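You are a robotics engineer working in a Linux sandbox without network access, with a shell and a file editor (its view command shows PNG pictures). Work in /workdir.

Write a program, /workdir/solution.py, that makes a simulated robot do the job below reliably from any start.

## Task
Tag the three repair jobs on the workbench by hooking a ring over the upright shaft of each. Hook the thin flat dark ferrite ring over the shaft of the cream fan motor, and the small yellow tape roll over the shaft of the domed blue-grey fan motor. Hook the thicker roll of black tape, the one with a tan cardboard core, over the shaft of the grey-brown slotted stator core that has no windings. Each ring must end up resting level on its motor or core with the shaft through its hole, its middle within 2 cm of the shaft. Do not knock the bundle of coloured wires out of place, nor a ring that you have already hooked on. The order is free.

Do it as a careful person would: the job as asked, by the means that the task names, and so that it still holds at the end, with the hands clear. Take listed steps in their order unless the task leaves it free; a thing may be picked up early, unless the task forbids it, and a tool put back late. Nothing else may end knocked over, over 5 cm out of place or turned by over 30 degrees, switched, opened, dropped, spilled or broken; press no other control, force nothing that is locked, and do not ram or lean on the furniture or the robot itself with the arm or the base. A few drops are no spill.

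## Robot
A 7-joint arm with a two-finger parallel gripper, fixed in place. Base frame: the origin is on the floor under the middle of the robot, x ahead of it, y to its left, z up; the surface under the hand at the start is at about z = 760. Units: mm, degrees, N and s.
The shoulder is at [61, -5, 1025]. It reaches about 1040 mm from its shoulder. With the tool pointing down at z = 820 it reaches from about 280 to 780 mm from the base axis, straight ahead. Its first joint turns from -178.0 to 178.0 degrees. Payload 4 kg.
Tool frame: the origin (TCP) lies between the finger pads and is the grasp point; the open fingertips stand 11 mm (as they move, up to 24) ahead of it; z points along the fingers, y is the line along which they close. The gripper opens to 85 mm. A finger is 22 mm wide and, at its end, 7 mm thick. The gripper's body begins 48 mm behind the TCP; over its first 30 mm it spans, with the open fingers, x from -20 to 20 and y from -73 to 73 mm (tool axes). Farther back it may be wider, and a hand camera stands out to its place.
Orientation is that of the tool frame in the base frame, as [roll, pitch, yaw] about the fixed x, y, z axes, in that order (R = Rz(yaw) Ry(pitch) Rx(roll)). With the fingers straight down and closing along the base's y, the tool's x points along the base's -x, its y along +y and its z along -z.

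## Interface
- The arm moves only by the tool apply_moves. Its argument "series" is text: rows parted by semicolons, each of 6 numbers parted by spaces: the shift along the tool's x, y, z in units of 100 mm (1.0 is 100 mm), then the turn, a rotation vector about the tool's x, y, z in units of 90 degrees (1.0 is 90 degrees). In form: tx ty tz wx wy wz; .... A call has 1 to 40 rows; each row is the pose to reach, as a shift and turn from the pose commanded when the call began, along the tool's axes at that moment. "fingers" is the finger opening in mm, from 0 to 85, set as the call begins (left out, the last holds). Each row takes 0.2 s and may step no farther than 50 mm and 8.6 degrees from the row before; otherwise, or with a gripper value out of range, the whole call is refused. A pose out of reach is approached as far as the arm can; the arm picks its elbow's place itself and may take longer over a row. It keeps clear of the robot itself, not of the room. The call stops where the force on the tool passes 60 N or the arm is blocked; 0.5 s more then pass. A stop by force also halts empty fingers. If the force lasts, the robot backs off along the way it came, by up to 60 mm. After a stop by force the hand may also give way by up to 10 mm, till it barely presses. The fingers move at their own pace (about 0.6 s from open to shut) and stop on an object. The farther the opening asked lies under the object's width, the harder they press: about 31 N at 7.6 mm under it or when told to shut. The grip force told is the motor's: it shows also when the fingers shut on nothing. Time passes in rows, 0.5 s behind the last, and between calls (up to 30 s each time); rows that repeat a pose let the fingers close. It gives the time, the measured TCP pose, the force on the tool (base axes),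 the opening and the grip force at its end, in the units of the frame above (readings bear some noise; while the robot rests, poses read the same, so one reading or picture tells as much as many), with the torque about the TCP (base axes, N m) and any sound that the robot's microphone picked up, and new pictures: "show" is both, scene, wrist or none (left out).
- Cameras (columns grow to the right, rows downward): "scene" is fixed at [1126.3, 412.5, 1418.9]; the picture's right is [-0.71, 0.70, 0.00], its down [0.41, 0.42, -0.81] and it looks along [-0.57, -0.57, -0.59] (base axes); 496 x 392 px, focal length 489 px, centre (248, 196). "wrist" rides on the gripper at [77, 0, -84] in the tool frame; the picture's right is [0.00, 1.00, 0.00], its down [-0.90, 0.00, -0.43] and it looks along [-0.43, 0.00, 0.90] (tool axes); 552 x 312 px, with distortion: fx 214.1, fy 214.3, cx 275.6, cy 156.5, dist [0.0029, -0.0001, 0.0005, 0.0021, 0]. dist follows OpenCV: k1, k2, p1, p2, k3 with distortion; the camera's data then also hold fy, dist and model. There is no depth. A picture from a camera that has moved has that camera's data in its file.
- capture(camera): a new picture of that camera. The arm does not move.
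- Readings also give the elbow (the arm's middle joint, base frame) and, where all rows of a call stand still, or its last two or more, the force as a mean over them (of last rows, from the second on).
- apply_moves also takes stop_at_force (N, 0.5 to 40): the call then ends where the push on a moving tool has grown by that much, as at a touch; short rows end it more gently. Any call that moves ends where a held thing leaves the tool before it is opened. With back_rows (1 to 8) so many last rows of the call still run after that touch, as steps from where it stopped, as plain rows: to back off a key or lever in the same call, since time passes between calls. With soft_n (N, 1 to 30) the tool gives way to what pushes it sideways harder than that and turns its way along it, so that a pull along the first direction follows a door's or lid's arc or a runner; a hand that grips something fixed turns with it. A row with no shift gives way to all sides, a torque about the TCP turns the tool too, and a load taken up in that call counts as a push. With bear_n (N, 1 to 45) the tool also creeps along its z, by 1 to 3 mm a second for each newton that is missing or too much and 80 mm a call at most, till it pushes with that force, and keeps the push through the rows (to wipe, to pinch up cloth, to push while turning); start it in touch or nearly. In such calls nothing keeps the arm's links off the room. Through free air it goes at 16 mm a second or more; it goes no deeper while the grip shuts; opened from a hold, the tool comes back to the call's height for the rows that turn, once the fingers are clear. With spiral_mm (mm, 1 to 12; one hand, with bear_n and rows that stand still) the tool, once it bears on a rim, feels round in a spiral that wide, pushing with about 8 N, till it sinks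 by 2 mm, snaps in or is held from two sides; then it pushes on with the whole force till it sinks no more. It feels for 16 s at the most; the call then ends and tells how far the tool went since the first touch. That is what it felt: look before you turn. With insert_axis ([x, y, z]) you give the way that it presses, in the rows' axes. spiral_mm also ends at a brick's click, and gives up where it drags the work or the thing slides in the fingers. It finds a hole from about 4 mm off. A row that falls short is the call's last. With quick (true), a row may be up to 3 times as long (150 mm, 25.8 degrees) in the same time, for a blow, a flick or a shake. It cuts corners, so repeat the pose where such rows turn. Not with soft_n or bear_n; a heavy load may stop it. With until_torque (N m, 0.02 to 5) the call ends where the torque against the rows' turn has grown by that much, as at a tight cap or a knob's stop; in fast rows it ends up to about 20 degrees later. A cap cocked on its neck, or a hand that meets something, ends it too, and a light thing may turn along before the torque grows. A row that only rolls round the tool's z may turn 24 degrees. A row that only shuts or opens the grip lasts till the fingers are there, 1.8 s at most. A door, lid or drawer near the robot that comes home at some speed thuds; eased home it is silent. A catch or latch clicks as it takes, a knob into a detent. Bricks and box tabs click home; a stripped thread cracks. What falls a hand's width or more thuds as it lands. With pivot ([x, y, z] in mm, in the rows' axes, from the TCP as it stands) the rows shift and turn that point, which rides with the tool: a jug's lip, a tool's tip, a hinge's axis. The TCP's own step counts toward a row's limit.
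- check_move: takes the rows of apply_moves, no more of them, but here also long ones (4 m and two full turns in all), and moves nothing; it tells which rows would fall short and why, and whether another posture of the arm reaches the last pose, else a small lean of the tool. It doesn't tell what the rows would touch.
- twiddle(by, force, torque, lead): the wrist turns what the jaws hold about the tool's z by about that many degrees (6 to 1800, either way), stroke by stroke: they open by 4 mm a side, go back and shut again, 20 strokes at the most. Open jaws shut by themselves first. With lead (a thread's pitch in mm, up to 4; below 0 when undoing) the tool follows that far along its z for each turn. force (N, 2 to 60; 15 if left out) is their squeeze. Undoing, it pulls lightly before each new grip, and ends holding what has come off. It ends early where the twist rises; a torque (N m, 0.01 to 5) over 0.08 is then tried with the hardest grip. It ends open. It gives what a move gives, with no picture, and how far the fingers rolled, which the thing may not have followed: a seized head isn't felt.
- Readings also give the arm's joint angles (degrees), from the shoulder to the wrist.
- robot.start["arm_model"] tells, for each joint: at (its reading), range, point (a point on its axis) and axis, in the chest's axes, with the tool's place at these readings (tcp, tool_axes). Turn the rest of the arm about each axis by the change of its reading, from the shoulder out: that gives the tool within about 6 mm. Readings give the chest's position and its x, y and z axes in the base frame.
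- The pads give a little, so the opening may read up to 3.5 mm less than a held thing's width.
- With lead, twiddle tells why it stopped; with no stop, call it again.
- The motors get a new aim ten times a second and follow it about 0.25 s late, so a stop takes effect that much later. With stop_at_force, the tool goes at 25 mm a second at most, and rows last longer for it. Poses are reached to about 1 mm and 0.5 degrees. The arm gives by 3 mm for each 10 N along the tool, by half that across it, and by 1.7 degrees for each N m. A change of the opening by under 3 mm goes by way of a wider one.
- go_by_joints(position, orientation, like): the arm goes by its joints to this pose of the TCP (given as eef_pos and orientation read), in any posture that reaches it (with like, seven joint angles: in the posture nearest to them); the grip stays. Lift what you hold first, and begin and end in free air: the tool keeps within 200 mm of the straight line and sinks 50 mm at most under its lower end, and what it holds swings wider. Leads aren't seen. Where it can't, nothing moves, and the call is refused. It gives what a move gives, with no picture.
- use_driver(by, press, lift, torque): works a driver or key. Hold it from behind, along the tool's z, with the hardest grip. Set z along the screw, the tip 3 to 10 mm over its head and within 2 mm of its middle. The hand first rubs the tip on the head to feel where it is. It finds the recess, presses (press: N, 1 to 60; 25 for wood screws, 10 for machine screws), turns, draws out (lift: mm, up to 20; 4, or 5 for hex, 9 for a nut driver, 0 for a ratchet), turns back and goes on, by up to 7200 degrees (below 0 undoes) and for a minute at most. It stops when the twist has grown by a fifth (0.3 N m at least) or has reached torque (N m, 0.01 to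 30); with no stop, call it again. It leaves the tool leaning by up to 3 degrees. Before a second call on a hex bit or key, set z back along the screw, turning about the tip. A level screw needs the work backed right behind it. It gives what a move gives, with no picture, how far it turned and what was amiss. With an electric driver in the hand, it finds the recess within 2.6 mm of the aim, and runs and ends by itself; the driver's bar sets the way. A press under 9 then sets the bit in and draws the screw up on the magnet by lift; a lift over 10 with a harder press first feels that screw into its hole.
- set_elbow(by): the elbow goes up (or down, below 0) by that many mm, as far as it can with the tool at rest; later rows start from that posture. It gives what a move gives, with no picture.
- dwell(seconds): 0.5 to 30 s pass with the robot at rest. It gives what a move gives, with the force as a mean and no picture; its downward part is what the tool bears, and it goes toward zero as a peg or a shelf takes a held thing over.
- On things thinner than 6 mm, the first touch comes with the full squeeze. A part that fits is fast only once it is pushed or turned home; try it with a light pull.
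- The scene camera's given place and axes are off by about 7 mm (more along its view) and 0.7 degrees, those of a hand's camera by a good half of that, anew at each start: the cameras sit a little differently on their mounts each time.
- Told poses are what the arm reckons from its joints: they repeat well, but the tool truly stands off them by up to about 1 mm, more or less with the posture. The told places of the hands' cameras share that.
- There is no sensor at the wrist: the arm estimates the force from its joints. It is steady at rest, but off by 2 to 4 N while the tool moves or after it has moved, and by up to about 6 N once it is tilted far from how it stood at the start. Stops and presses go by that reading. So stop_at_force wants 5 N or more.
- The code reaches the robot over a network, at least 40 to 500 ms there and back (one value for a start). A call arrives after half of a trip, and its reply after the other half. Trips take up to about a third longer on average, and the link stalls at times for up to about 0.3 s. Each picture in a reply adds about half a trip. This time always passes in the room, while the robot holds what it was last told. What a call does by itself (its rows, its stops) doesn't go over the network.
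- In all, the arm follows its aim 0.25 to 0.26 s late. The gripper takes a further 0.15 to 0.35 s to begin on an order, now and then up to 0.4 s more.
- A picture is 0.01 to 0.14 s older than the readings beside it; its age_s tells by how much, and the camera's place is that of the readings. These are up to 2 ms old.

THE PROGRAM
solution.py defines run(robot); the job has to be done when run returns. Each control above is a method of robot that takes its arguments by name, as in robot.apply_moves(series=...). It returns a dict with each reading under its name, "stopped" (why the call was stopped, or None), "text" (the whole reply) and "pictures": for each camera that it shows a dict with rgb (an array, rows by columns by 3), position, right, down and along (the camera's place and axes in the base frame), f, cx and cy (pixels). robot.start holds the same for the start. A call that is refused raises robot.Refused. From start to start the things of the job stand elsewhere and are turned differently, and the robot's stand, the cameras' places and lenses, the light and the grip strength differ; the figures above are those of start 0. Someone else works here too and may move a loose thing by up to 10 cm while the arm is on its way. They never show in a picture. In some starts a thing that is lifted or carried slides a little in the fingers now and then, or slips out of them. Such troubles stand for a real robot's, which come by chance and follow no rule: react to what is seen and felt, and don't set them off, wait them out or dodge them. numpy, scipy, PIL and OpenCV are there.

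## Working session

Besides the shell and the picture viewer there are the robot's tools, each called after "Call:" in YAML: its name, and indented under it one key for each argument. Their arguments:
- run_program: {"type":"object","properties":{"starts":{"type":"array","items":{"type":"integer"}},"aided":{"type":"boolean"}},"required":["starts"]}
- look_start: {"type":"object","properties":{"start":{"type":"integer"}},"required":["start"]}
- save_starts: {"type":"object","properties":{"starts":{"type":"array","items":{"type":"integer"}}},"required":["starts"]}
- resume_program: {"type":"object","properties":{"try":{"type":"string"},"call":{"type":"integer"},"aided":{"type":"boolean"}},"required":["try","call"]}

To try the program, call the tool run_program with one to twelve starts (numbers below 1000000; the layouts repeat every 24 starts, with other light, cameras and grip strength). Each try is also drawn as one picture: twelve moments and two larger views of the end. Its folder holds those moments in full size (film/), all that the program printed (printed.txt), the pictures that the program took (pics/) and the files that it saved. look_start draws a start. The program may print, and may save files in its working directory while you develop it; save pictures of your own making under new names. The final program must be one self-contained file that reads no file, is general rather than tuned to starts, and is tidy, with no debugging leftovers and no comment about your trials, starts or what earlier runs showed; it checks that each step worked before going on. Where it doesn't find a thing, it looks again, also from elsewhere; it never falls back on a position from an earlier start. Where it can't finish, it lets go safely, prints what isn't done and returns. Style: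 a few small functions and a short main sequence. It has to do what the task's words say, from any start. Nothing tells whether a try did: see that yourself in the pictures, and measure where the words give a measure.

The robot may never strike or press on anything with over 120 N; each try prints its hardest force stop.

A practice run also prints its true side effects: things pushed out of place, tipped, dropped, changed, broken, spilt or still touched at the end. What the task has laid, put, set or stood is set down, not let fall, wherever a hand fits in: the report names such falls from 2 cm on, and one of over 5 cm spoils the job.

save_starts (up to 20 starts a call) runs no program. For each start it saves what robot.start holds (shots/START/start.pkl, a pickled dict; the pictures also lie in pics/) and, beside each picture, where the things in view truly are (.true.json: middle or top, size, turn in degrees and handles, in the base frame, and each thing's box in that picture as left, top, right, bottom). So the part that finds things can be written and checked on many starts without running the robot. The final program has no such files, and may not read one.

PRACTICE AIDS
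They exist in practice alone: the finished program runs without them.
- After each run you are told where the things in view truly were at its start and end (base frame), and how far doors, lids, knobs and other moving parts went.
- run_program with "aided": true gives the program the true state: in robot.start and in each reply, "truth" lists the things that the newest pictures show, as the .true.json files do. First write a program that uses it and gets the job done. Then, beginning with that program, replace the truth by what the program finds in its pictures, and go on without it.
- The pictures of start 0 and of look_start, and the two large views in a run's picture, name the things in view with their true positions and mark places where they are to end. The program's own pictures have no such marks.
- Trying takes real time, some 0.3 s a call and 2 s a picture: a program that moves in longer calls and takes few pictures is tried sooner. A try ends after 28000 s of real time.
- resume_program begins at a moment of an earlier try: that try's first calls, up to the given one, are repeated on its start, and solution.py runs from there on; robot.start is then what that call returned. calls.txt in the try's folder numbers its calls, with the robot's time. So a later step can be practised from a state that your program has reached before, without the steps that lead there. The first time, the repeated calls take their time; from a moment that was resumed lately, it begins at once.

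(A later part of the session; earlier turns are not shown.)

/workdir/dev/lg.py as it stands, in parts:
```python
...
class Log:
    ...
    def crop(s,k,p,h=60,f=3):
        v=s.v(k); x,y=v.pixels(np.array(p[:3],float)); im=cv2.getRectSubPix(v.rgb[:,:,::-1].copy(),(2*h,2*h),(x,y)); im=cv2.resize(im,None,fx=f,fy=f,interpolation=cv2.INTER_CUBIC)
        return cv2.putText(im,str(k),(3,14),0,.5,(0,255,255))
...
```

Call:
run_program:
  starts: [40,41,42,43,44,45,46,47,48,49,50,62]

```text
start 40: the program ran to its end; ended at 239 s after 93 calls; force stops 0; side effects: none; picture: runs/024_start40/film.png
truly, at the start (base frame, mm): ferrite ring middle [805.0, 41.0, 767.0], turned 90.0 degrees; cream fan motor middle [828.0, -247.0, 809.0], turned 90.0 degrees; yellow tape roll middle [910.0, -14.0, 788.0], turned 90.0 degrees; grey fan motor middle [802.0, -81.0, 809.0], turned 90.0 degrees; insulating tape middle [611.0, -28.0, 772.0], turned 15.0 degrees; bare stator core middle [640.0, 100.0, 830.0], turned 90.0 degrees; lead wire bundle middle [848.0, -162.0, 816.0], turned 18.0 degrees; grey motor cover middle [653.0, -245.0, 778.0], turned 90.0 degrees; green motor cover middle [625.0, -375.0, 778.0], turned 90.0 degrees
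truly, at the end (base frame, mm): ferrite ring middle [828.0, -247.0, 869.0], turned 144.0 degrees; cream fan motor middle [828.0, -247.0, 809.0], turned 90.0 degrees; yellow tape roll middle [801.0, -77.0, 871.0], turned 25.0 degrees; grey fan motor middle [802.0, -81.0, 809.0], turned 90.0 degrees; insulating tape middle [639.0, 100.0, 857.0], turned 8.0 degrees; bare stator core middle [640.0, 100.0, 830.0], turned 90.0 degrees; lead wire bundle middle [849.0, -162.0, 816.0], turned 18.0 degrees; cream motor shaft middle [828.0, -247.0, 868.0], turned to 0.1 degrees (shut 0.0, open 360.0); grey motor shaft middle [811.0, -96.0, 870.0], turned to 2.5 degrees (shut 0.0, open 360.0); grey motor cover middle [653.0, -245.0, 778.0], turned 90.0 degrees; cardboard sheet middle [711.0, -177.0, 762.0], turned 90.0 degrees; white polybag middle [729.0, -400.0, 770.0], its own corners [[789.0, -433.0, 763.0], [774.0, -334.0, 773.0], [660.0, -350.0, 773.0], [687.0, -470.0, 768.0]], 79% lying open; trade card middle [913.0, -251.0, 760.0], turned 174.0 degrees; green motor cover middle [625.0, -375.0, 778.0], turned 90.0 degrees; insulating film offcut middle [880.0, -111.0, 760.0], turned 90.0 degrees; taped mixer shell middle [1020.0, -251.0, 805.0], turned 90.0 degrees
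truly, parts that move: grey motor shaft turns from 0 (shut) to 360 (open) degrees: 0.1 at the start, 0.1 to 2.5 on the way, 2.5 at the end; cream motor shaft turns from 0 (shut) to 360 (open) degrees: -0 at the start, -0 to 0.1 on the way, 0.1 at the end; green long-nose pliers handle turns from 2 (shut) to -22 (open) degrees: -0 at the start, -0 to -0 on the way, 0 at the end; paper press lever turns from 0 (shut) to 31 (open) degrees: -0 at the start, -0 to -0 on the way, -0 at the end; red wire stripper handle turns from 10 (shut) to -14 (open) degrees: 0 at the start, 0 to 0 on the way, 0 at the end; test board switch turns from 0 (shut) to 44 (open) degrees: -0 at the start, -0 to -0 on the way, -0 at the end

start 41: the program ran to its end; ended at 309 s after 117 calls; force stops 0; side effects: none; picture: runs/024_start41/film.png
truly, at the start (base frame, mm): ferrite ring middle [755.0, -109.0, 767.0], turned 90.0 degrees; cream fan motor middle [778.0, -397.0, 809.0], turned 90.0 degrees; yellow tape roll middle [860.0, -164.0, 788.0], turned 90.0 degrees; grey fan motor middle [752.0, -231.0, 809.0], turned 90.0 degrees; insulating tape middle [551.0, -235.0, 772.0], turned -69.0 degrees; bare stator core middle [590.0, -50.0, 830.0], turned 90.0 degrees; lead wire bundle middle [798.0, -312.0, 816.0], turned 18.0 degrees; blue screw tray middle [505.0, 135.0, 771.0], turned 90.0 degrees; wooden stator holder middle [590.0, -50.0, 788.0], turned 90.0 degrees; test board switch middle [521.0, 245.0, 816.0], turned to -0.0 degrees (shut 0.0, open 44.0)
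truly, at the end (base frame, mm): ferrite ring middle [778.0, -397.0, 869.0], turned 140.0 degrees; cream fan motor middle [778.0, -397.0, 809.0], turned 90.0 degrees; yellow tape roll middle [750.0, -227.0, 871.0], turned 3.0 degrees; grey fan motor middle [752.0, -231.0, 809.0], turned 90.0 degrees; insulating tape middle [589.0, -50.0, 857.0], turned -34.0 degrees; bare stator core middle [590.0, -50.0, 830.0], turned 90.0 degrees; lead wire bundle middle [799.0, -312.0, 816.0], turned 18.0 degrees; cream motor shaft middle [778.0, -397.0, 868.0], turned to -0.7 degrees (shut 0.0, open 360.0); grey motor shaft middle [760.0, -246.0, 870.0], turned to -0.5 degrees (shut 0.0, open 360.0); grey motor cover middle [603.0, -395.0, 778.0], turned 90.0 degrees; cardboard sheet middle [661.0, -327.0, 762.0], turned 90.0 degrees; white polybag middle [679.0, -550.0, 770.0], its own corners [[739.0, -583.0, 763.0], [724.0, -484.0, 773.0], [610.0, -500.0, 773.0], [637.0, -621.0, 768.0]], 79% lying open; trade card middle [863.0, -401.0, 760.0], turned 174.0 degrees; green motor cover middle [575.0, -525.0, 778.0], turned 90.0 degrees; insulating film offcut middle [830.0, -261.0, 760.0], turned 90.0 degrees; taped mixer shell middle [970.0, -401.0, 805.0], turned 90.0 degrees
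truly, parts that move: test board switch turns from 0 (shut) to 44 (open) degrees: -0 at the start, -0 to -0 on the way, -0 at the end; grey motor shaft turns from 0 (shut) to 360 (open) degrees: 0.1 at the start, -1.2 to 0.2 on the way, -0.5 at the end; cream motor shaft turns from 0 (shut) to 360 (open) degrees: -0 at the start, -0.7 to -0 on the way, -0.7 at the end; green long-nose pliers handle turns from 2 (shut) to -22 (open) degrees: -0 at the start, -0 to -0 on the way, -0 at the end; paper press lever turns from 0 (shut) to 31 (open) degrees: -0 at the start, -0 to -0 on the way, -0 at the end; red wire stripper handle turns from 10 (shut) to -14 (open) degrees: 0 at the start, 0 to 0 on the way, 0 at the end; fan stand spindle turns from 0 (shut) to 360 (open) degrees: -0 at the start, -0 to -0 on the way, -0 at the end
Setback: the fingers missed the black tape roll

start 42: the program ran to its end; ended at 286 s after 114 calls; force stops 0; side effects: none; picture: runs/024_start42/film.png
truly, at the start (base frame, mm): ferrite ring middle [755.0, -109.0, 767.0], turned 90.0 degrees; cream fan motor middle [778.0, -397.0, 809.0], turned 90.0 degrees; yellow tape roll middle [860.0, -164.0, 788.0], turned 90.0 degrees; grey fan motor middle [752.0, -231.0, 809.0], turned 90.0 degrees; insulating tape middle [571.0, -159.0, 772.0], turned -70.0 degrees; bare stator core middle [590.0, -50.0, 830.0], turned 90.0 degrees; lead wire bundle middle [798.0, -312.0, 816.0], turned 18.0 degrees; clear light bulb middle [520.0, 345.0, 871.0], turned 90.0 degrees; test board switch middle [521.0, 245.0, 816.0], turned to -0.0 degrees (shut 0.0, open 44.0); blue screw tray middle [505.0, 135.0, 771.0], turned 90.0 degrees; wooden stator holder middle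 [630.0, 135.0, 785.0], turned 90.0 degrees; orange probe's lead middle [679.0, 311.0, 763.0]; black probe lead middle [725.0, 246.0, 762.0]; fan stand spindle middle [823.0, 129.0, 844.0], turned to -0.0 degrees (shut 0.0, open 360.0); orange test probe middle [812.0, 290.0, 767.0], turned 12.0 degrees; rotary speed switch middle [802.0, 222.0, 781.0], turned -146.0 degrees
truly, at the end (base frame, mm): ferrite ring middle [779.0, -397.0, 869.0], turned 142.0 degrees; cream fan motor middle [778.0, -397.0, 809.0], turned 90.0 degrees; yellow tape roll middle [751.0, -227.0, 871.0], turned 0.0 degrees; grey fan motor middle [752.0, -231.0, 809.0], turned 90.0 degrees; insulating tape middle [589.0, -50.0, 857.0], turned -148.0 degrees; bare stator core middle [590.0, -50.0, 830.0], turned 90.0 degrees; lead wire bundle middle [799.0, -312.0, 816.0], turned 18.0 degrees; cream motor shaft middle [778.0, -397.0, 868.0], turned to -0.2 degrees (shut 0.0, open 360.0); grey motor shaft middle [760.0, -246.0, 870.0], turned to 1.3 degrees (shut 0.0, open 360.0); grey motor cover middle [603.0, -395.0, 778.0], turned 90.0 degrees; cardboard sheet middle [661.0, -327.0, 762.0], turned 90.0 degrees; white polybag middle [679.0, -550.0, 771.0], its own corners [[738.0, -582.0, 763.0], [724.0, -485.0, 773.0], [611.0, -500.0, 773.0], [637.0, -620.0, 768.0]], 78% lying open; trade card middle [863.0, -401.0, 760.0], turned 174.0 degrees; green motor cover middle [575.0, -525.0, 778.0], turned 90.0 degrees; insulating film offcut middle [830.0, -261.0, 760.0], turned 90.0 degrees; taped mixer shell middle [970.0, -401.0, 805.0], turned 90.0 degrees
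truly, parts that move: test board switch turns from 0 (shut) to 44 (open) degrees: -0 at the start, -0 to -0 on the way, -0 at the end; fan stand spindle turns from 0 (shut) to 360 (open) degrees: -0 at the start, -0 to -0 on the way, -0 at the end; grey motor shaft turns from 0 (shut) to 360 (open) degrees: 0.1 at the start, 0.1 to 1.3 on the way, 1.3 at the end; cream motor shaft turns from 0 (shut) to 360 (open) degrees: -0 at the start, -0.2 to -0 on the way, -0.2 at the end; green long-nose pliers handle turns from 2 (shut) to -22 (open) degrees: -0 at the start, -0 to -0 on the way, -0 at the end; paper press lever turns from 0 (shut) to 31 (open) degrees: -0 at the start, -0 to -0 on the way, -0 at the end; red wire stripper handle turns from 10 (shut) to -14 (open) degrees: 0 at the start, 0 to 0 on the way, 0 at the end
Setback: stopped in row 10: the held thing left the tool; the commanded pose is now the measured one

start 43: the program ran to its end; ended at 347 s after 125 calls; force stops 0; side effects: none; picture: runs/024_start43/film.png
truly, at the start (base frame, mm): ferrite ring middle [755.0, 291.0, 767.0], turned 90.0 degrees; cream fan motor middle [778.0, 3.0, 809.0], turned 90.0 degrees; yellow tape roll middle [860.0, 236.0, 788.0], turned 90.0 degrees; grey fan motor middle [752.0, 169.0, 809.0], turned 90.0 degrees; insulating tape middle [598.0, 131.0, 773.0], turned 163.0 degrees; bare stator core middle [590.0, 350.0, 830.0], turned 90.0 degrees; lead wire bundle middle [798.0, 88.0, 816.0], turned 18.0 degrees
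truly, at the end (base frame, mm): ferrite ring middle [778.0, 3.0, 869.0], turned 18.0 degrees; cream fan motor middle [778.0, 3.0, 809.0], turned 90.0 degrees; yellow tape roll middle [751.0, 173.0, 871.0], turned 18.0 degrees; grey fan motor middle [752.0, 169.0, 809.0], turned 90.0 degrees; insulating tape middle [590.0, 350.0, 857.0], turned -174.0 degrees; bare stator core middle [590.0, 350.0, 830.0], turned 90.0 degrees; lead wire bundle middle [798.0, 88.0, 816.0], turned 18.0 degrees; cream motor shaft middle [778.0, 3.0, 868.0], turned to -0.0 degrees (shut 0.0, open 360.0); grey motor shaft middle [760.0, 154.0, 870.0], turned to 1.0 degrees (shut 0.0, open 360.0); grey motor cover middle [603.0, 5.0, 778.0], turned 90.0 degrees; white polybag middle [679.0, -150.0, 770.0], its own corners [[739.0, -183.0, 763.0], [724.0, -84.0, 773.0], [610.0, -100.0, 773.0], [637.0, -220.0, 768.0]], 79% lying open; cardboard sheet middle [661.0, 73.0, 762.0], turned 90.0 degrees; trade card middle [863.0, -1.0, 760.0], turned 174.0 degrees; green motor cover middle [575.0, -125.0, 778.0], turned 90.0 degrees; taped mixer shell middle [970.0, -1.0, 805.0], turned 90.0 degrees; insulating film offcut middle [830.0, 139.0, 760.0], turned 90.0 degrees
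truly, parts that move: grey motor shaft turns from 0 (shut) to 360 (open) degrees: 0.1 at the start, 0.1 to 1.2 on the way, 1 at the end; cream motor shaft turns from 0 (shut) to 360 (open) degrees: -0 at the start, -0 to -0 on the way, -0 at the end; green long-nose pliers handle turns from 2 (shut) to -22 (open) degrees: -0 at the start, -0 to -0 on the way, -0 at the end; paper press lever turns from 0 (shut) to 31 (open) degrees: -0 at the start, -0 to -0 on the way, -0 at the end; red wire stripper handle turns from 10 (shut) to -14 (open) degrees: 0 at the start, 0 to 0 on the way, 0 at the end; test board switch turns from 0 (shut) to 44 (open) degrees: -0 at the start, -0 to -0 on the way, -0 at the end
Setback: the black tape roll has moved

start 44: the program ran to its end; ended at 292 s after 117 calls; force stops 0; side effects: none; picture: runs/024_start44/film.png
truly, at the start (base frame, mm): ferrite ring middle [755.0, -110.0, 767.0], turned 90.0 degrees; cream fan motor middle [778.0, -397.0, 809.0], turned 90.0 degrees; yellow tape roll middle [860.0, -164.0, 788.0], turned 90.0 degrees; grey fan motor middle [752.0, -231.0, 809.0], turned 90.0 degrees; insulating tape middle [599.0, -174.0, 773.0], turned 79.0 degrees; bare stator core middle [590.0, -50.0, 830.0], turned 90.0 degrees; lead wire bundle middle [798.0, -312.0, 816.0], turned 18.0 degrees
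truly, at the end (base frame, mm): ferrite ring middle [778.0, -397.0, 869.0], turned 135.0 degrees; cream fan motor middle [778.0, -397.0, 809.0], turned 90.0 degrees; yellow tape roll middle [751.0, -227.0, 871.0], turned 3.0 degrees; grey fan motor middle [752.0, -231.0, 809.0], turned 90.0 degrees; insulating tape middle [591.0, -50.0, 857.0], turned 85.0 degrees; bare stator core middle [590.0, -50.0, 830.0], turned 90.0 degrees; lead wire bundle middle [799.0, -312.0, 816.0], turned 18.0 degrees; cream motor shaft middle [778.0, -397.0, 868.0], turned to 0.3 degrees (shut 0.0, open 360.0); grey motor shaft middle [758.0, -247.0, 870.0], turned to -6.1 degrees (shut 0.0, open 360.0); grey motor cover middle [603.0, -395.0, 778.0], turned 90.0 degrees; cardboard sheet middle [661.0, -327.0, 762.0], turned 90.0 degrees; white polybag middle [679.0, -551.0, 771.0], its own corners [[738.0, -583.0, 763.0], [724.0, -485.0, 773.0], [611.0, -500.0, 773.0], [637.0, -620.0, 768.0]], 78% lying open; trade card middle [863.0, -402.0, 760.0], turned 174.0 degrees; green motor cover middle [575.0, -525.0, 778.0], turned 90.0 degrees; insulating film offcut middle [830.0, -261.0, 760.0], turned 90.0 degrees; taped mixer shell middle [970.0, -401.0, 805.0], turned 90.0 degrees
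truly, parts that move: grey motor shaft turns from 0 (shut) to 360 (open) degrees: 0.1 at the start, -6.2 to 0.2 on the way, -6.1 at the end; cream motor shaft turns from 0 (shut) to 360 (open) degrees: -0 at the start, -0 to 0.3 on the way, 0.3 at the end; green long-nose pliers handle turns from 2 (shut) to -22 (open) degrees: -0 at the start, -0 to -0 on the way, -0 at the end; fan stand spindle turns from 0 (shut) to 360 (open) degrees: -0 at the start, -0 to -0 on the way, -0 at the end; paper press lever turns from 0 (shut) to 31 (open) degrees: -0 at the start, -0 to -0 on the way, -0 at the end; red wire stripper handle turns from 10 (shut) to -14 (open) degrees: 0 at the start, 0 to 0 on the way, 0 at the end; test board switch turns from 0 (shut) to 44 (open) degrees: -0 at the start, -0 to -0 on the way, -0 at the end
Setback: the fingers missed the black tape roll

start 45: the program ran to its end; ended at 322 s after 115 calls; force stops 0; side effects: none; picture: runs/024_start45/film.png
truly, at the start (base frame, mm): ferrite ring middle [755.0, -110.0, 767.0], turned 90.0 degrees; cream fan motor middle [778.0, -397.0, 809.0], turned 90.0 degrees; yellow tape roll middle [860.0, -164.0, 788.0], turned 90.0 degrees; grey fan motor middle [752.0, -231.0, 809.0], turned 90.0 degrees; insulating tape middle [615.0, -181.0, 773.0], turned -115.0 degrees; bare stator core middle [590.0, -50.0, 830.0], turned 90.0 degrees; lead wire bundle middle [798.0, -312.0, 816.0], turned 18.0 degrees; test board switch middle [521.0, 245.0, 816.0], turned to -0.0 degrees (shut 0.0, open 44.0); blue screw tray middle [505.0, 135.0, 771.0], turned 90.0 degrees; clear light bulb middle [520.0, 345.0, 871.0], turned 90.0 degrees; wooden stator holder middle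 [630.0, 135.0, 785.0], turned 90.0 degrees; wooden stator holder middle [590.0, -50.0, 788.0], turned 90.0 degrees; green plastic lid middle [715.0, 30.0, 771.0], turned 90.0 degrees; fan stand spindle middle [823.0, 129.0, 844.0], turned to -0.0 degrees (shut 0.0, open 360.0); black probe lead middle [725.0, 246.0, 762.0]; orange probe's lead middle [679.0, 311.0, 763.0]
truly, at the end (base frame, mm): ferrite ring middle [778.0, -397.0, 869.0], turned 139.0 degrees; cream fan motor middle [778.0, -397.0, 809.0], turned 90.0 degrees; yellow tape roll middle [750.0, -228.0, 871.0], turned 2.0 degrees; grey fan motor middle [752.0, -231.0, 809.0], turned 90.0 degrees; insulating tape middle [590.0, -50.0, 857.0], turned -81.0 degrees; bare stator core middle [590.0, -50.0, 830.0], turned 90.0 degrees; lead wire bundle middle [799.0, -312.0, 816.0], turned 18.0 degrees; cream motor shaft middle [778.0, -397.0, 868.0], turned to 0.0 degrees (shut 0.0, open 360.0); grey motor shaft middle [760.0, -246.0, 870.0], turned to 0.5 degrees (shut 0.0, open 360.0); grey motor cover middle [603.0, -395.0, 778.0], turned 90.0 degrees; cardboard sheet middle [661.0, -327.0, 762.0], turned 90.0 degrees; white polybag middle [678.0, -551.0, 770.0], its own corners [[739.0, -584.0, 763.0], [724.0, -484.0, 773.0], [609.0, -500.0, 773.0], [636.0, -621.0, 770.0]], 81% lying open; trade card middle [863.0, -402.0, 760.0], turned 174.0 degrees; green motor cover middle [575.0, -525.0, 778.0], turned 90.0 degrees; insulating film offcut middle [830.0, -261.0, 760.0], turned 90.0 degrees; taped mixer shell middle [970.0, -401.0, 805.0], turned 90.0 degrees
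truly, parts that move: test board switch turns from 0 (shut) to 44 (open) degrees: -0 at the start, -0 to -0 on the way, -0 at the end; fan stand spindle turns from 0 (shut) to 360 (open) degrees: -0 at the start, -0 to -0 on the way, -0 at the end; grey motor shaft turns from 0 (shut) to 360 (open) degrees: 0.1 at the start, -0.5 to 0.5 on the way, 0.5 at the end; cream motor shaft turns from 0 (shut) to 360 (open) degrees: -0 at the start, -0 to -0 on the way, 0 at the end; green long-nose pliers handle turns from 2 (shut) to -22 (open) degrees: -0 at the start, -0 to -0 on the way, -0 at the end; paper press lever turns from 0 (shut) to 31 (open) degrees: -0 at the start, -0 to -0 on the way, -0 at the end; red wire stripper handle turns from 10 (shut) to -14 (open) degrees: 0 at the start, 0 to 0 on the way, 0 at the end
Setback: stopped in row 8: the held thing left the tool; the commanded pose is now the measured one

start 46: the program ran to its end; ended at 297 s after 106 calls; force stops 0; side effects: none; picture: runs/024_start46/film.png
truly, at the start (base frame, mm): ferrite ring middle [755.0, 290.0, 767.0], turned 90.0 degrees; cream fan motor middle [778.0, 3.0, 809.0], turned 90.0 degrees; yellow tape roll middle [860.0, 236.0, 788.0], turned 90.0 degrees; grey fan motor middle [752.0, 169.0, 809.0], turned 90.0 degrees; insulating tape middle [554.0, 194.0, 772.0], turned 157.0 degrees; bare stator core middle [590.0, 350.0, 830.0], turned 90.0 degrees; lead wire bundle middle [798.0, 88.0, 816.0], turned 18.0 degrees; wooden stator holder middle [590.0, 350.0, 788.0], turned 90.0 degrees; grey motor shaft middle [760.0, 154.0, 870.0], turned to 0.1 degrees (shut 0.0, open 360.0); blue screw tray middle [505.0, 535.0, 771.0], turned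 90.0 degrees; cardboard sheet middle [661.0, 73.0, 762.0], turned 90.0 degrees; grey motor cover middle [603.0, 5.0, 778.0], turned 90.0 degrees
truly, at the end (base frame, mm): ferrite ring middle [778.0, 3.0, 869.0], turned 10.0 degrees; cream fan motor middle [778.0, 3.0, 809.0], turned 90.0 degrees; yellow tape roll middle [751.0, 173.0, 871.0], turned 16.0 degrees; grey fan motor middle [752.0, 169.0, 809.0], turned 90.0 degrees; insulating tape middle [590.0, 351.0, 857.0], turned 169.0 degrees; bare stator core middle [590.0, 350.0, 830.0], turned 90.0 degrees; lead wire bundle middle [799.0, 88.0, 816.0], turned 18.0 degrees; cream motor shaft middle [778.0, 3.0, 868.0], turned to 0.4 degrees (shut 0.0, open 360.0); grey motor shaft middle [760.0, 153.0, 870.0], turned to -1.0 degrees (shut 0.0, open 360.0); grey motor cover middle [603.0, 5.0, 778.0], turned 90.0 degrees; white polybag middle [679.0, -151.0, 770.0], its own corners [[739.0, -184.0, 763.0], [724.0, -84.0, 773.0], [609.0, -100.0, 773.0], [637.0, -221.0, 769.0]], 81% lying open; cardboard sheet middle [661.0, 73.0, 762.0], turned 90.0 degrees; trade card middle [863.0, -2.0, 760.0], turned 174.0 degrees; green motor cover middle [575.0, -125.0, 778.0], turned 90.0 degrees; taped mixer shell middle [970.0, -1.0, 805.0], turned 90.0 degrees; insulating film offcut middle [830.0, 139.0, 760.0], turned 90.0 degrees
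truly, parts that move: grey motor shaft turns from 0 (shut) to 360 (open) degrees: 0.1 at the start, -1 to 0.2 on the way, -1 at the end; cream motor shaft turns from 0 (shut) to 360 (open) degrees: -0 at the start, -0 to 0.4 on the way, 0.4 at the end; green long-nose pliers handle turns from 2 (shut) to -22 (open) degrees: -0 at the start, -0 to -0 on the way, -0 at the end; paper press lever turns from 0 (shut) to 31 (open) degrees: -0 at the start, -0 to -0 on the way, -0 at the end; red wire stripper handle turns from 10 (shut) to -14 (open) degrees: 0 at the start, 0 to 0 on the way, 0 at the end; test board switch turns from 0 (shut) to 44 (open) degrees: -0 at the start, -0 to -0 on the way, -0 at the end

start 47: the program ran to its end; ended at 373 s after 130 calls; force stops 0; side effects: none; picture: runs/024_start47/film.png
truly, at the start (base frame, mm): ferrite ring middle [755.0, 341.0, 767.0], turned 90.0 degrees; cream fan motor middle [778.0, 53.0, 809.0], turned 90.0 degrees; yellow tape roll middle [860.0, 286.0, 788.0], turned 90.0 degrees; grey fan motor middle [752.0, 219.0, 809.0], turned 90.0 degrees; insulating tape middle [595.0, 205.0, 773.0], turned 45.0 degrees; bare stator core middle [590.0, 400.0, 830.0], turned 90.0 degrees; lead wire bundle middle [798.0, 138.0, 816.0], turned 18.0 degrees; green motor cover middle [575.0, -75.0, 778.0], turned 90.0 degrees; grey motor cover middle [603.0, 55.0, 778.0], turned 90.0 degrees; cream motor shaft middle [778.0, 53.0, 868.0], turned to -0.0 degrees (shut 0.0, open 360.0); cardboard sheet middle [661.0, 123.0, 762.0], turned 90.0 degrees; white polybag middle [679.0, -100.0, 771.0], its own corners [[738.0, -132.0, 763.0], [724.0, -35.0, 773.0], [611.0, -50.0, 773.0], [637.0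, -170.0, 768.0]], 78% lying open; grey motor shaft middle [760.0, 204.0, 870.0], turned to 0.1 degrees (shut 0.0, open 360.0)
truly, at the end (base frame, mm): ferrite ring middle [778.0, 53.0, 869.0], turned 13.0 degrees; cream fan motor middle [778.0, 53.0, 809.0], turned 90.0 degrees; yellow tape roll middle [751.0, 223.0, 871.0], turned 23.0 degrees; grey fan motor middle [752.0, 219.0, 809.0], turned 90.0 degrees; insulating tape middle [590.0, 400.0, 857.0], turned 71.0 degrees; bare stator core middle [590.0, 400.0, 830.0], turned 90.0 degrees; lead wire bundle middle [798.0, 138.0, 816.0], turned 18.0 degrees; cream motor shaft middle [778.0, 53.0, 868.0], turned to -0.0 degrees (shut 0.0, open 360.0); grey motor shaft middle [760.0, 204.0, 870.0], turned to 0.3 degrees (shut 0.0, open 360.0); grey motor cover middle [603.0, 55.0, 778.0], turned 90.0 degrees; white polybag middle [679.0, -100.0, 770.0], its own corners [[739.0, -133.0, 763.0], [724.0, -34.0, 773.0], [609.0, -50.0, 773.0], [637.0, -171.0, 769.0]], 81% lying open; cardboard sheet middle [661.0, 123.0, 762.0], turned 90.0 degrees; trade card middle [863.0, 49.0, 760.0], turned 174.0 degrees; green motor cover middle [575.0, -75.0, 778.0], turned 90.0 degrees; taped mixer shell middle [970.0, 49.0, 805.0], turned 90.0 degrees; insulating film offcut middle [830.0, 189.0, 760.0], turned 90.0 degrees
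truly, parts that move: cream motor shaft turns from 0 (shut) to 360 (open) degrees: -0 at the start, -0 to -0 on the way, -0 at the end; grey motor shaft turns from 0 (shut) to 360 (open) degrees: 0.1 at the start, -0.3 to 0.3 on the way, 0.3 at the end; green long-nose pliers handle turns from 2 (shut) to -22 (open) degrees: -0 at the start, -0 to -0 on the way, -0 at the end; paper press lever turns from 0 (shut) to 31 (open) degrees: -0 at the start, -0 to -0 on the way, -0 at the end; red wire stripper handle turns from 10 (shut) to -14 (open) degrees: 0 at the start, 0 to 0 on the way, 0 at the end; test board switch turns from 0 (shut) to 44 (open) degrees: -0 at the start, -0 to -0 on the way, -0 at the end
Setback: the fingers missed the black tape roll

start 48: the program ran to its end; ended at 380 s after 147 calls; force stops 0; side effects: none; picture: runs/024_start48/film.png
truly, at the start (base frame, mm): ferrite ring middle [805.0, 41.0, 767.0], turned 90.0 degrees; cream fan motor middle [828.0, -247.0, 809.0], turned 90.0 degrees; yellow tape roll middle [910.0, -14.0, 788.0], turned 90.0 degrees; grey fan motor middle [802.0, -81.0, 809.0], turned 90.0 degrees; insulating tape middle [650.0, -87.0, 773.0], turned 18.0 degrees; bare stator core middle [640.0, 100.0, 830.0], turned 90.0 degrees; lead wire bundle middle [848.0, -162.0, 816.0], turned 18.0 degrees; grey motor cover middle [653.0, -245.0, 778.0], turned 90.0 degrees; wooden stator holder middle [640.0, 100.0, 788.0], turned 90.0 degrees; grey motor shaft middle [810.0, -96.0, 870.0], turned to 0.1 degrees (shut 0.0, open 360.0)
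truly, at the end (base frame, mm): ferrite ring middle [828.0, -247.0, 869.0], turned 145.0 degrees; cream fan motor middle [828.0, -247.0, 809.0], turned 90.0 degrees; yellow tape roll middle [801.0, -77.0, 871.0], turned 19.0 degrees; grey fan motor middle [802.0, -81.0, 809.0], turned 90.0 degrees; insulating tape middle [640.0, 100.0, 857.0], turned 77.0 degrees; bare stator core middle [640.0, 100.0, 830.0], turned 90.0 degrees; lead wire bundle middle [849.0, -162.0, 816.0], turned 18.0 degrees; cream motor shaft middle [828.0, -247.0, 868.0], turned to -0.2 degrees (shut 0.0, open 360.0); grey motor shaft middle [810.0, -96.0, 870.0], turned to 0.6 degrees (shut 0.0, open 360.0); grey motor cover middle [653.0, -245.0, 778.0], turned 90.0 degrees; cardboard sheet middle [711.0, -177.0, 762.0], turned 90.0 degrees; white polybag middle [729.0, -401.0, 770.0], its own corners [[789.0, -434.0, 763.0], [774.0, -334.0, 773.0], [659.0, -350.0, 773.0], [686.0, -471.0, 770.0]], 81% lying open; trade card middle [913.0, -251.0, 760.0], turned 174.0 degrees; green motor cover middle [625.0, -375.0, 778.0], turned 90.0 degrees; insulating film offcut middle [880.0, -111.0, 760.0], turned 90.0 degrees; taped mixer shell middle [1020.0, -251.0, 805.0], turned 90.0 degrees
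truly, parts that move: grey motor shaft turns from 0 (shut) to 360 (open) degrees: 0.1 at the start, 0.1 to 1.9 on the way, 0.6 at the end; cream motor shaft turns from 0 (shut) to 360 (open) degrees: -0 at the start, -0.2 to 0.1 on the way, -0.2 at the end; green long-nose pliers handle turns from 2 (shut) to -22 (open) degrees: -0 at the start, -0 to -0 on the way, 0 at the end; paper press lever turns from 0 (shut) to 31 (open) degrees: -0 at the start, -0 to -0 on the way, -0 at the end; red wire stripper handle turns from 10 (shut) to -14 (open) degrees: 0 at the start, 0 to 0 on the way, 0 at the end; test board switch turns from 0 (shut) to 44 (open) degrees: -0 at the start, -0 to -0 on the way, -0 at the end
Setback: the yellow tape roll has slipped in the fingers
Setback: the yellow tape roll has slipped in the fingers

start 49: the program ran to its end; ended at 255 s after 93 calls; force stops 0; side effects: none; picture: runs/024_start49/film.png
truly, at the start (base frame, mm): ferrite ring middle [755.0, -110.0, 767.0], turned 90.0 degrees; cream fan motor middle [778.0, -397.0, 809.0], turned 90.0 degrees; yellow tape roll middle [860.0, -164.0, 788.0], turned 90.0 degrees; grey fan motor middle [752.0, -231.0, 809.0], turned 90.0 degrees; insulating tape middle [548.0, -262.0, 772.0], turned 71.0 degrees; bare stator core middle [590.0, -50.0, 830.0], turned 90.0 degrees; lead wire bundle middle [798.0, -312.0, 816.0], turned 18.0 degrees; wooden stator holder middle [590.0, -50.0, 788.0], turned 90.0 degrees
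truly, at the end (base frame, mm): ferrite ring middle [778.0, -397.0, 869.0], turned 135.0 degrees; cream fan motor middle [778.0, -397.0, 809.0], turned 90.0 degrees; yellow tape roll middle [751.0, -227.0, 871.0], turned 18.0 degrees; grey fan motor middle [752.0, -231.0, 809.0], turned 90.0 degrees; insulating tape middle [590.0, -50.0, 857.0], turned 118.0 degrees; bare stator core middle [590.0, -50.0, 830.0], turned 90.0 degrees; lead wire bundle middle [799.0, -312.0, 816.0], turned 18.0 degrees; cream motor shaft middle [778.0, -397.0, 868.0], turned to -0.2 degrees (shut 0.0, open 360.0); grey motor shaft middle [760.0, -246.0, 870.0], turned to 1.2 degrees (shut 0.0, open 360.0); grey motor cover middle [603.0, -395.0, 778.0], turned 90.0 degrees; cardboard sheet middle [661.0, -327.0, 762.0], turned 90.0 degrees; white polybag middle [679.0, -551.0, 770.0], its own corners [[739.0, -584.0, 763.0], [724.0, -484.0, 773.0], [609.0, -500.0, 773.0], [637.0, -621.0, 769.0]], 80% lying open; trade card middle [863.0, -402.0, 760.0], turned 174.0 degrees; green motor cover middle [575.0, -525.0, 778.0], turned 90.0 degrees; insulating film offcut middle [830.0, -261.0, 760.0], turned 90.0 degrees; taped mixer shell middle [970.0, -401.0, 805.0], turned 90.0 degrees
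truly, parts that move: grey motor shaft turns from 0 (shut) to 360 (open) degrees: 0.1 at the start, 0.1 to 1.2 on the way, 1.2 at the end; cream motor shaft turns from 0 (shut) to 360 (open) degrees: -0 at the start, -0.2 to -0 on the way, -0.2 at the end; green long-nose pliers handle turns from 2 (shut) to -22 (open) degrees: -0 at the start, -0 to -0 on the way, -0 at the end; paper press lever turns from 0 (shut) to 31 (open) degrees: -0 at the start, -0 to -0 on the way, -0 at the end; red wire stripper handle turns from 10 (shut) to -14 (open) degrees: 0 at the start, 0 to 0 on the way, 0 at the end; test board switch turns from 0 (shut) to 44 (open) degrees: -0 at the start, -0 to -0 on the way, -0 at the end; fan stand spindle turns from 0 (shut) to 360 (open) degrees: -0 at the start, -0 to -0 on the way, -0 at the end

start 50: the program ran to its end; ended at 261 s after 93 calls; force stops 0; side effects: none; picture: runs/024_start50/film.png
truly, at the start (base frame, mm): ferrite ring middle [755.0, -109.0, 767.0], turned 90.0 degrees; cream fan motor middle [778.0, -397.0, 809.0], turned 90.0 degrees; yellow tape roll middle [860.0, -164.0, 788.0], turned 90.0 degrees; grey fan motor middle [752.0, -231.0, 809.0], turned 90.0 degrees; insulating tape middle [595.0, -169.0, 773.0], turned 98.0 degrees; bare stator core middle [590.0, -50.0, 830.0], turned 90.0 degrees; lead wire bundle middle [798.0, -312.0, 816.0], turned 18.0 degrees; clear light bulb middle [520.0, 345.0, 871.0], turned 90.0 degrees; test board switch middle [521.0, 245.0, 816.0], turned to -0.0 degrees (shut 0.0, open 44.0); blue screw tray middle [505.0, 135.0, 771.0], turned 90.0 degrees; wooden stator holder middle [630.0, 135.0, 785.0], turned 90.0 degrees; wooden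 stator holder middle [590.0, -50.0, 788.0], turned 90.0 degrees; orange probe's lead middle [679.0, 311.0, 763.0]; black probe lead middle [725.0, 246.0, 762.0]
truly, at the end (base frame, mm): ferrite ring middle [778.0, -397.0, 869.0], turned 135.0 degrees; cream fan motor middle [778.0, -397.0, 809.0], turned 90.0 degrees; yellow tape roll middle [751.0, -227.0, 871.0], turned 13.0 degrees; grey fan motor middle [752.0, -231.0, 809.0], turned 90.0 degrees; insulating tape middle [589.0, -50.0, 857.0], turned 16.0 degrees; bare stator core middle [590.0, -50.0, 830.0], turned 90.0 degrees; lead wire bundle middle [799.0, -312.0, 816.0], turned 18.0 degrees; cream motor shaft middle [778.0, -397.0, 868.0], turned to -0.0 degrees (shut 0.0, open 360.0); grey motor shaft middle [759.0, -247.0, 870.0], turned to -2.5 degrees (shut 0.0, open 360.0); grey motor cover middle [603.0, -395.0, 778.0], turned 90.0 degrees; cardboard sheet middle [661.0, -327.0, 762.0], turned 90.0 degrees; white polybag middle [679.0, -550.0, 770.0], its own corners [[739.0, -583.0, 763.0], [724.0, -484.0, 773.0], [610.0, -500.0, 773.0], [637.0, -621.0, 769.0]], 80% lying open; trade card middle [863.0, -401.0, 760.0], turned 174.0 degrees; green motor cover middle [575.0, -525.0, 778.0], turned 90.0 degrees; insulating film offcut middle [830.0, -261.0, 760.0], turned 90.0 degrees; taped mixer shell middle [970.0, -401.0, 805.0], turned 90.0 degrees
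truly, parts that move: test board switch turns from 0 (shut) to 44 (open) degrees: -0 at the start, -0 to -0 on the way, -0 at the end; grey motor shaft turns from 0 (shut) to 360 (open) degrees: 0.1 at the start, -3.3 to 0.2 on the way, -2.5 at the end; cream motor shaft turns from 0 (shut) to 360 (open) degrees: -0 at the start, -0 to -0 on the way, -0 at the end; green long-nose pliers handle turns from 2 (shut) to -22 (open) degrees: -0 at the start, -0.1 to -0 on the way, -0.1 at the end; fan stand spindle turns from 0 (shut) to 360 (open) degrees: -0 at the start, -0 to -0 on the way, -0 at the end; paper press lever turns from 0 (shut) to 31 (open) degrees: -0 at the start, -0 to -0 on the way, -0 at the end; red wire stripper handle turns from 10 (shut) to -14 (open) degrees: 0 at the start, 0 to 0 on the way, 0 at the end

start 62: the program ran to its end; ended at 440 s after 157 calls; force stops 0; side effects: none; picture: runs/024_start62/film.png
truly, at the start (base frame, mm): ferrite ring middle [290.0, -755.0, 767.0], turned 0.0 degrees; cream fan motor middle [3.0, -778.0, 809.0], turned 0.0 degrees; yellow tape roll middle [236.0, -860.0, 788.0], turned 0.0 degrees; grey fan motor middle [169.0, -752.0, 809.0], turned 0.0 degrees; insulating tape middle [171.0, -567.0, 772.0], turned 169.0 degrees; bare stator core middle [350.0, -590.0, 830.0], turned 0.0 degrees; lead wire bundle middle [88.0, -798.0, 816.0], turned -72.0 degrees
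truly, at the end (base frame, mm): ferrite ring middle [3.0, -778.0, 869.0], turned -85.0 degrees; cream fan motor middle [3.0, -778.0, 809.0], turned 0.0 degrees; yellow tape roll middle [173.0, -751.0, 871.0], turned -61.0 degrees; grey fan motor middle [169.0, -752.0, 809.0], turned 0.0 degrees; insulating tape middle [350.0, -590.0, 857.0], turned 159.0 degrees; bare stator core middle [350.0, -590.0, 830.0], turned 0.0 degrees; lead wire bundle middle [88.0, -799.0, 816.0], turned -71.0 degrees; cream motor shaft middle [3.0, -778.0, 868.0], turned to 1.0 degrees (shut 0.0, open 360.0); grey motor shaft middle [153.0, -758.0, 870.0], turned to -6.6 degrees (shut 0.0, open 360.0); grey motor cover middle [5.0, -603.0, 778.0], turned 0.0 degrees; white polybag middle [-151.0, -679.0, 770.0], its own corners [[-184.0, -739.0, 763.0], [-84.0, -724.0, 773.0], [-100.0, -609.0, 773.0], [-221.0, -636.0, 770.0]], 81% lying open; cardboard sheet middle [73.0, -661.0, 762.0], turned 0.0 degrees; trade card middle [-2.0, -863.0, 760.0], turned 84.0 degrees; green motor cover middle [-125.0, -575.0, 778.0], turned 0.0 degrees; insulating film offcut middle [139.0, -830.0, 760.0], turned 0.0 degrees; taped mixer shell middle [-1.0, -970.0, 805.0], turned 0.0 degrees
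truly, parts that move: grey motor shaft turns from 0 (shut) to 360 (open) degrees: 0.1 at the start, -6.6 to 0.2 on the way, -6.6 at the end; cream motor shaft turns from 0 (shut) to 360 (open) degrees: -0 at the start, -0 to 1 on the way, 1 at the end; green long-nose pliers handle turns from 2 (shut) to -22 (open) degrees: -0 at the start, -0 to -0 on the way, 0 at the end; paper press lever turns from 0 (shut) to 31 (open) degrees: -0 at the start, -0 to -0 on the way, -0 at the end; red wire stripper handle turns from 10 (shut) to -14 (open) degrees: 0 at the start, 0 to 0 on the way, 0 at the end; test board switch turns from 0 (shut) to 44 (open) degrees: -0 at the start, -0 to -0 on the way, -0 at the end
Setback: stopped in row 8: the held thing left the tool; the commanded pose is now the measured one
Setback: stopped in row 8: the held thing left the tool; the commanded pose is now the measured one
```

```bash
cd /workdir; cp solution.py dev/final_v15.py; ls runs/024_start62/pics | grep png | tr '\n' ' ' | sed 's/_wrist.png//g'; echo; for s in 42 45 48; do ls runs/024_start$s/pics | grep png | tr '\n' ' ' | sed 's/_wrist.png//g'; echo; done; head -3 runs/024_start62/calls.txt; cat runs/024_start62/pics/008_wrist.json | head -c 600
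```

```text
000_scene.png 000 003 004 006 007 009 010 012 013 015 016 017 019 020 022 023 024 026 029 039 040 041 043 044 047 057 064 065 066 068 069 070 071 073 074 075 077 078 081 090 097 098 099 100 101 103 104 105 106 108 109 110 113 123 124 128 129 130 131 132 133 135 136 137 138 139 140 141 142 144 146 158 160 161 162 163 164 165 166 168 169 171 180 186 187 188 189 190 191 192 193 
000_scene.png 000 003 004 005 007 008 010 011 012 014 015 016 017 019 021 022 023 024 028 039 045 047 048 049 051 052 053 054 056 057 058 059 063 073 079 080 081 083 084 085 086 087 089 090 091 092 095 107 108 109 110 111 112 114 115 116 117 120 129 135 136 137 138 139 140 141 143 
000_scene.png 000 003 004 006 007 009 010 012 013 015 016 017 019 020 022 023 024 026 029 040 046 048 049 050 052 053 054 055 057 058 059 060 063 074 080 081 082 084 085 086 087 088 090 091 092 093 096 109 110 111 112 113 114 116 117 118 119 122 131 137 138 139 140 141 142 143 145 
000_scene.png 000 003 004 005 007 008 010 011 012 014 015 016 017 019 021 022 023 024 028 039 045 047 048 049 051 052 053 054 056 057 058 059 062 073 083 084 085 086 087 088 090 091 092 093 096 105 115 116 117 118 119 120 122 123 124 125 127 137 142 143 145 146 147 148 149 150 152 153 154 155 157 166 172 173 174 175 176 177 178 179 
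1 6.1 s go_by_joints
2 8.4 s apply_moves
3 11.5 s apply_movescat: runs/024_start62/pics/008_wrist.json: No such file or directory
```

View /workdir/runs/024_start62/film.png

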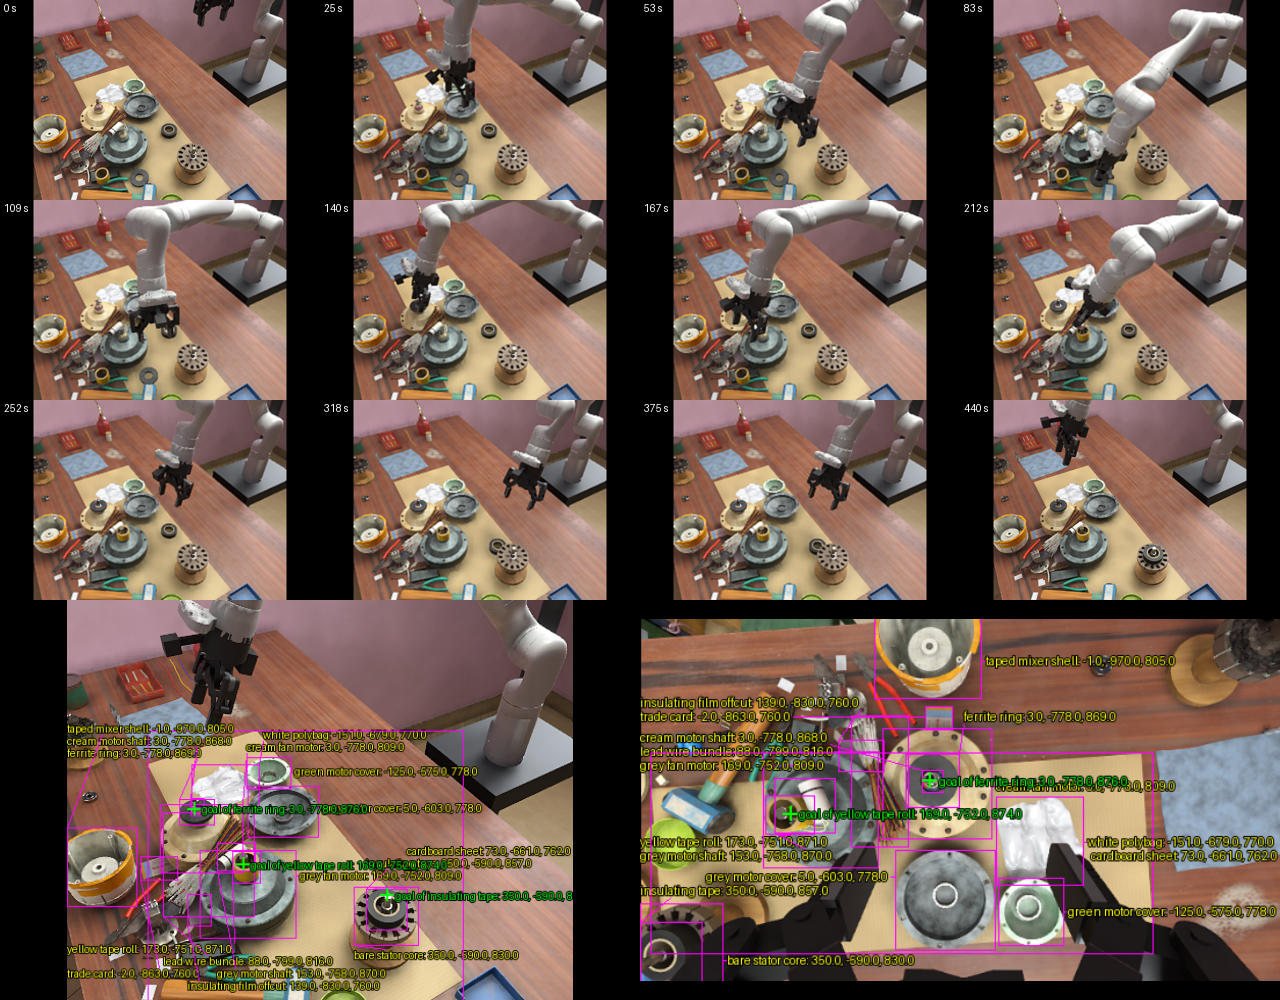

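```bash
cd /workdir; python3 - <<'EOF'
import cv2,numpy as np
def im(s,k,crop=(176,100,376,312)):
    a=cv2.imread(f'runs/024_start{s}/pics/{k:03d}_wrist.png')[crop[1]:crop[3],crop[0]:crop[2]]
    return cv2.putText(cv2.resize(a,(300,318),interpolation=cv2.INTER_CUBIC),f'{s}/{k}',(3,16),0,.6,(0,255,255),2)
cv2.imwrite('v/a.png',np.hstack([im(48,73),im(48,105),im(48,137),im(42,73)]))
EOF
for s in 41 44 47 43; do ls runs/024_start$s/pics | grep png | tr '\n' ' ' | sed 's/_wrist.png//g' | cut -c150-; echo; done; cat runs/024_start48/pics/073_wrist.json | tr -d ' \n' | head -c 500
```

```text
 079 080 081 083 084 085 086 087 089 090 091 092 095 104 106 107 108 109 110 112 113 114 115 116 117 118 120 121 123 132 138 139 141 142 143 144 145 146 

 079 080 081 083 084 085 086 087 089 090 091 092 095 104 106 107 108 109 110 112 113 114 115 116 117 118 119 121 123 133 138 140 141 142 143 144 145 146 

 074 075 076 077 080 090 096 097 098 099 101 102 103 104 106 107 108 109 112 121 122 123 124 126 127 128 129 130 132 133 134 135 136 137 140 149 154 155 157 158 159 160 161 162 

 074 075 076 077 080 089 096 097 098 099 100 102 103 104 105 107 108 109 112 115 116 117 119 120 121 122 124 125 126 127 128 129 130 131 134 143 149 150 151 152 153 154 155 157 

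{"position":[813.1,-104.3,1059.2],"right":[-0.9134,-0.4072,0.0008],"down":[-0.4071,0.9133,0.0097],"along":[-0.0046,0.0085,-1.0],"f":214.1,"cx":275.6,"cy":156.5,"fy":214.3,"dist":[0.0029,-0.0001,0.0005,0.0021,0],"model":"radial","age_s":0.046}
```

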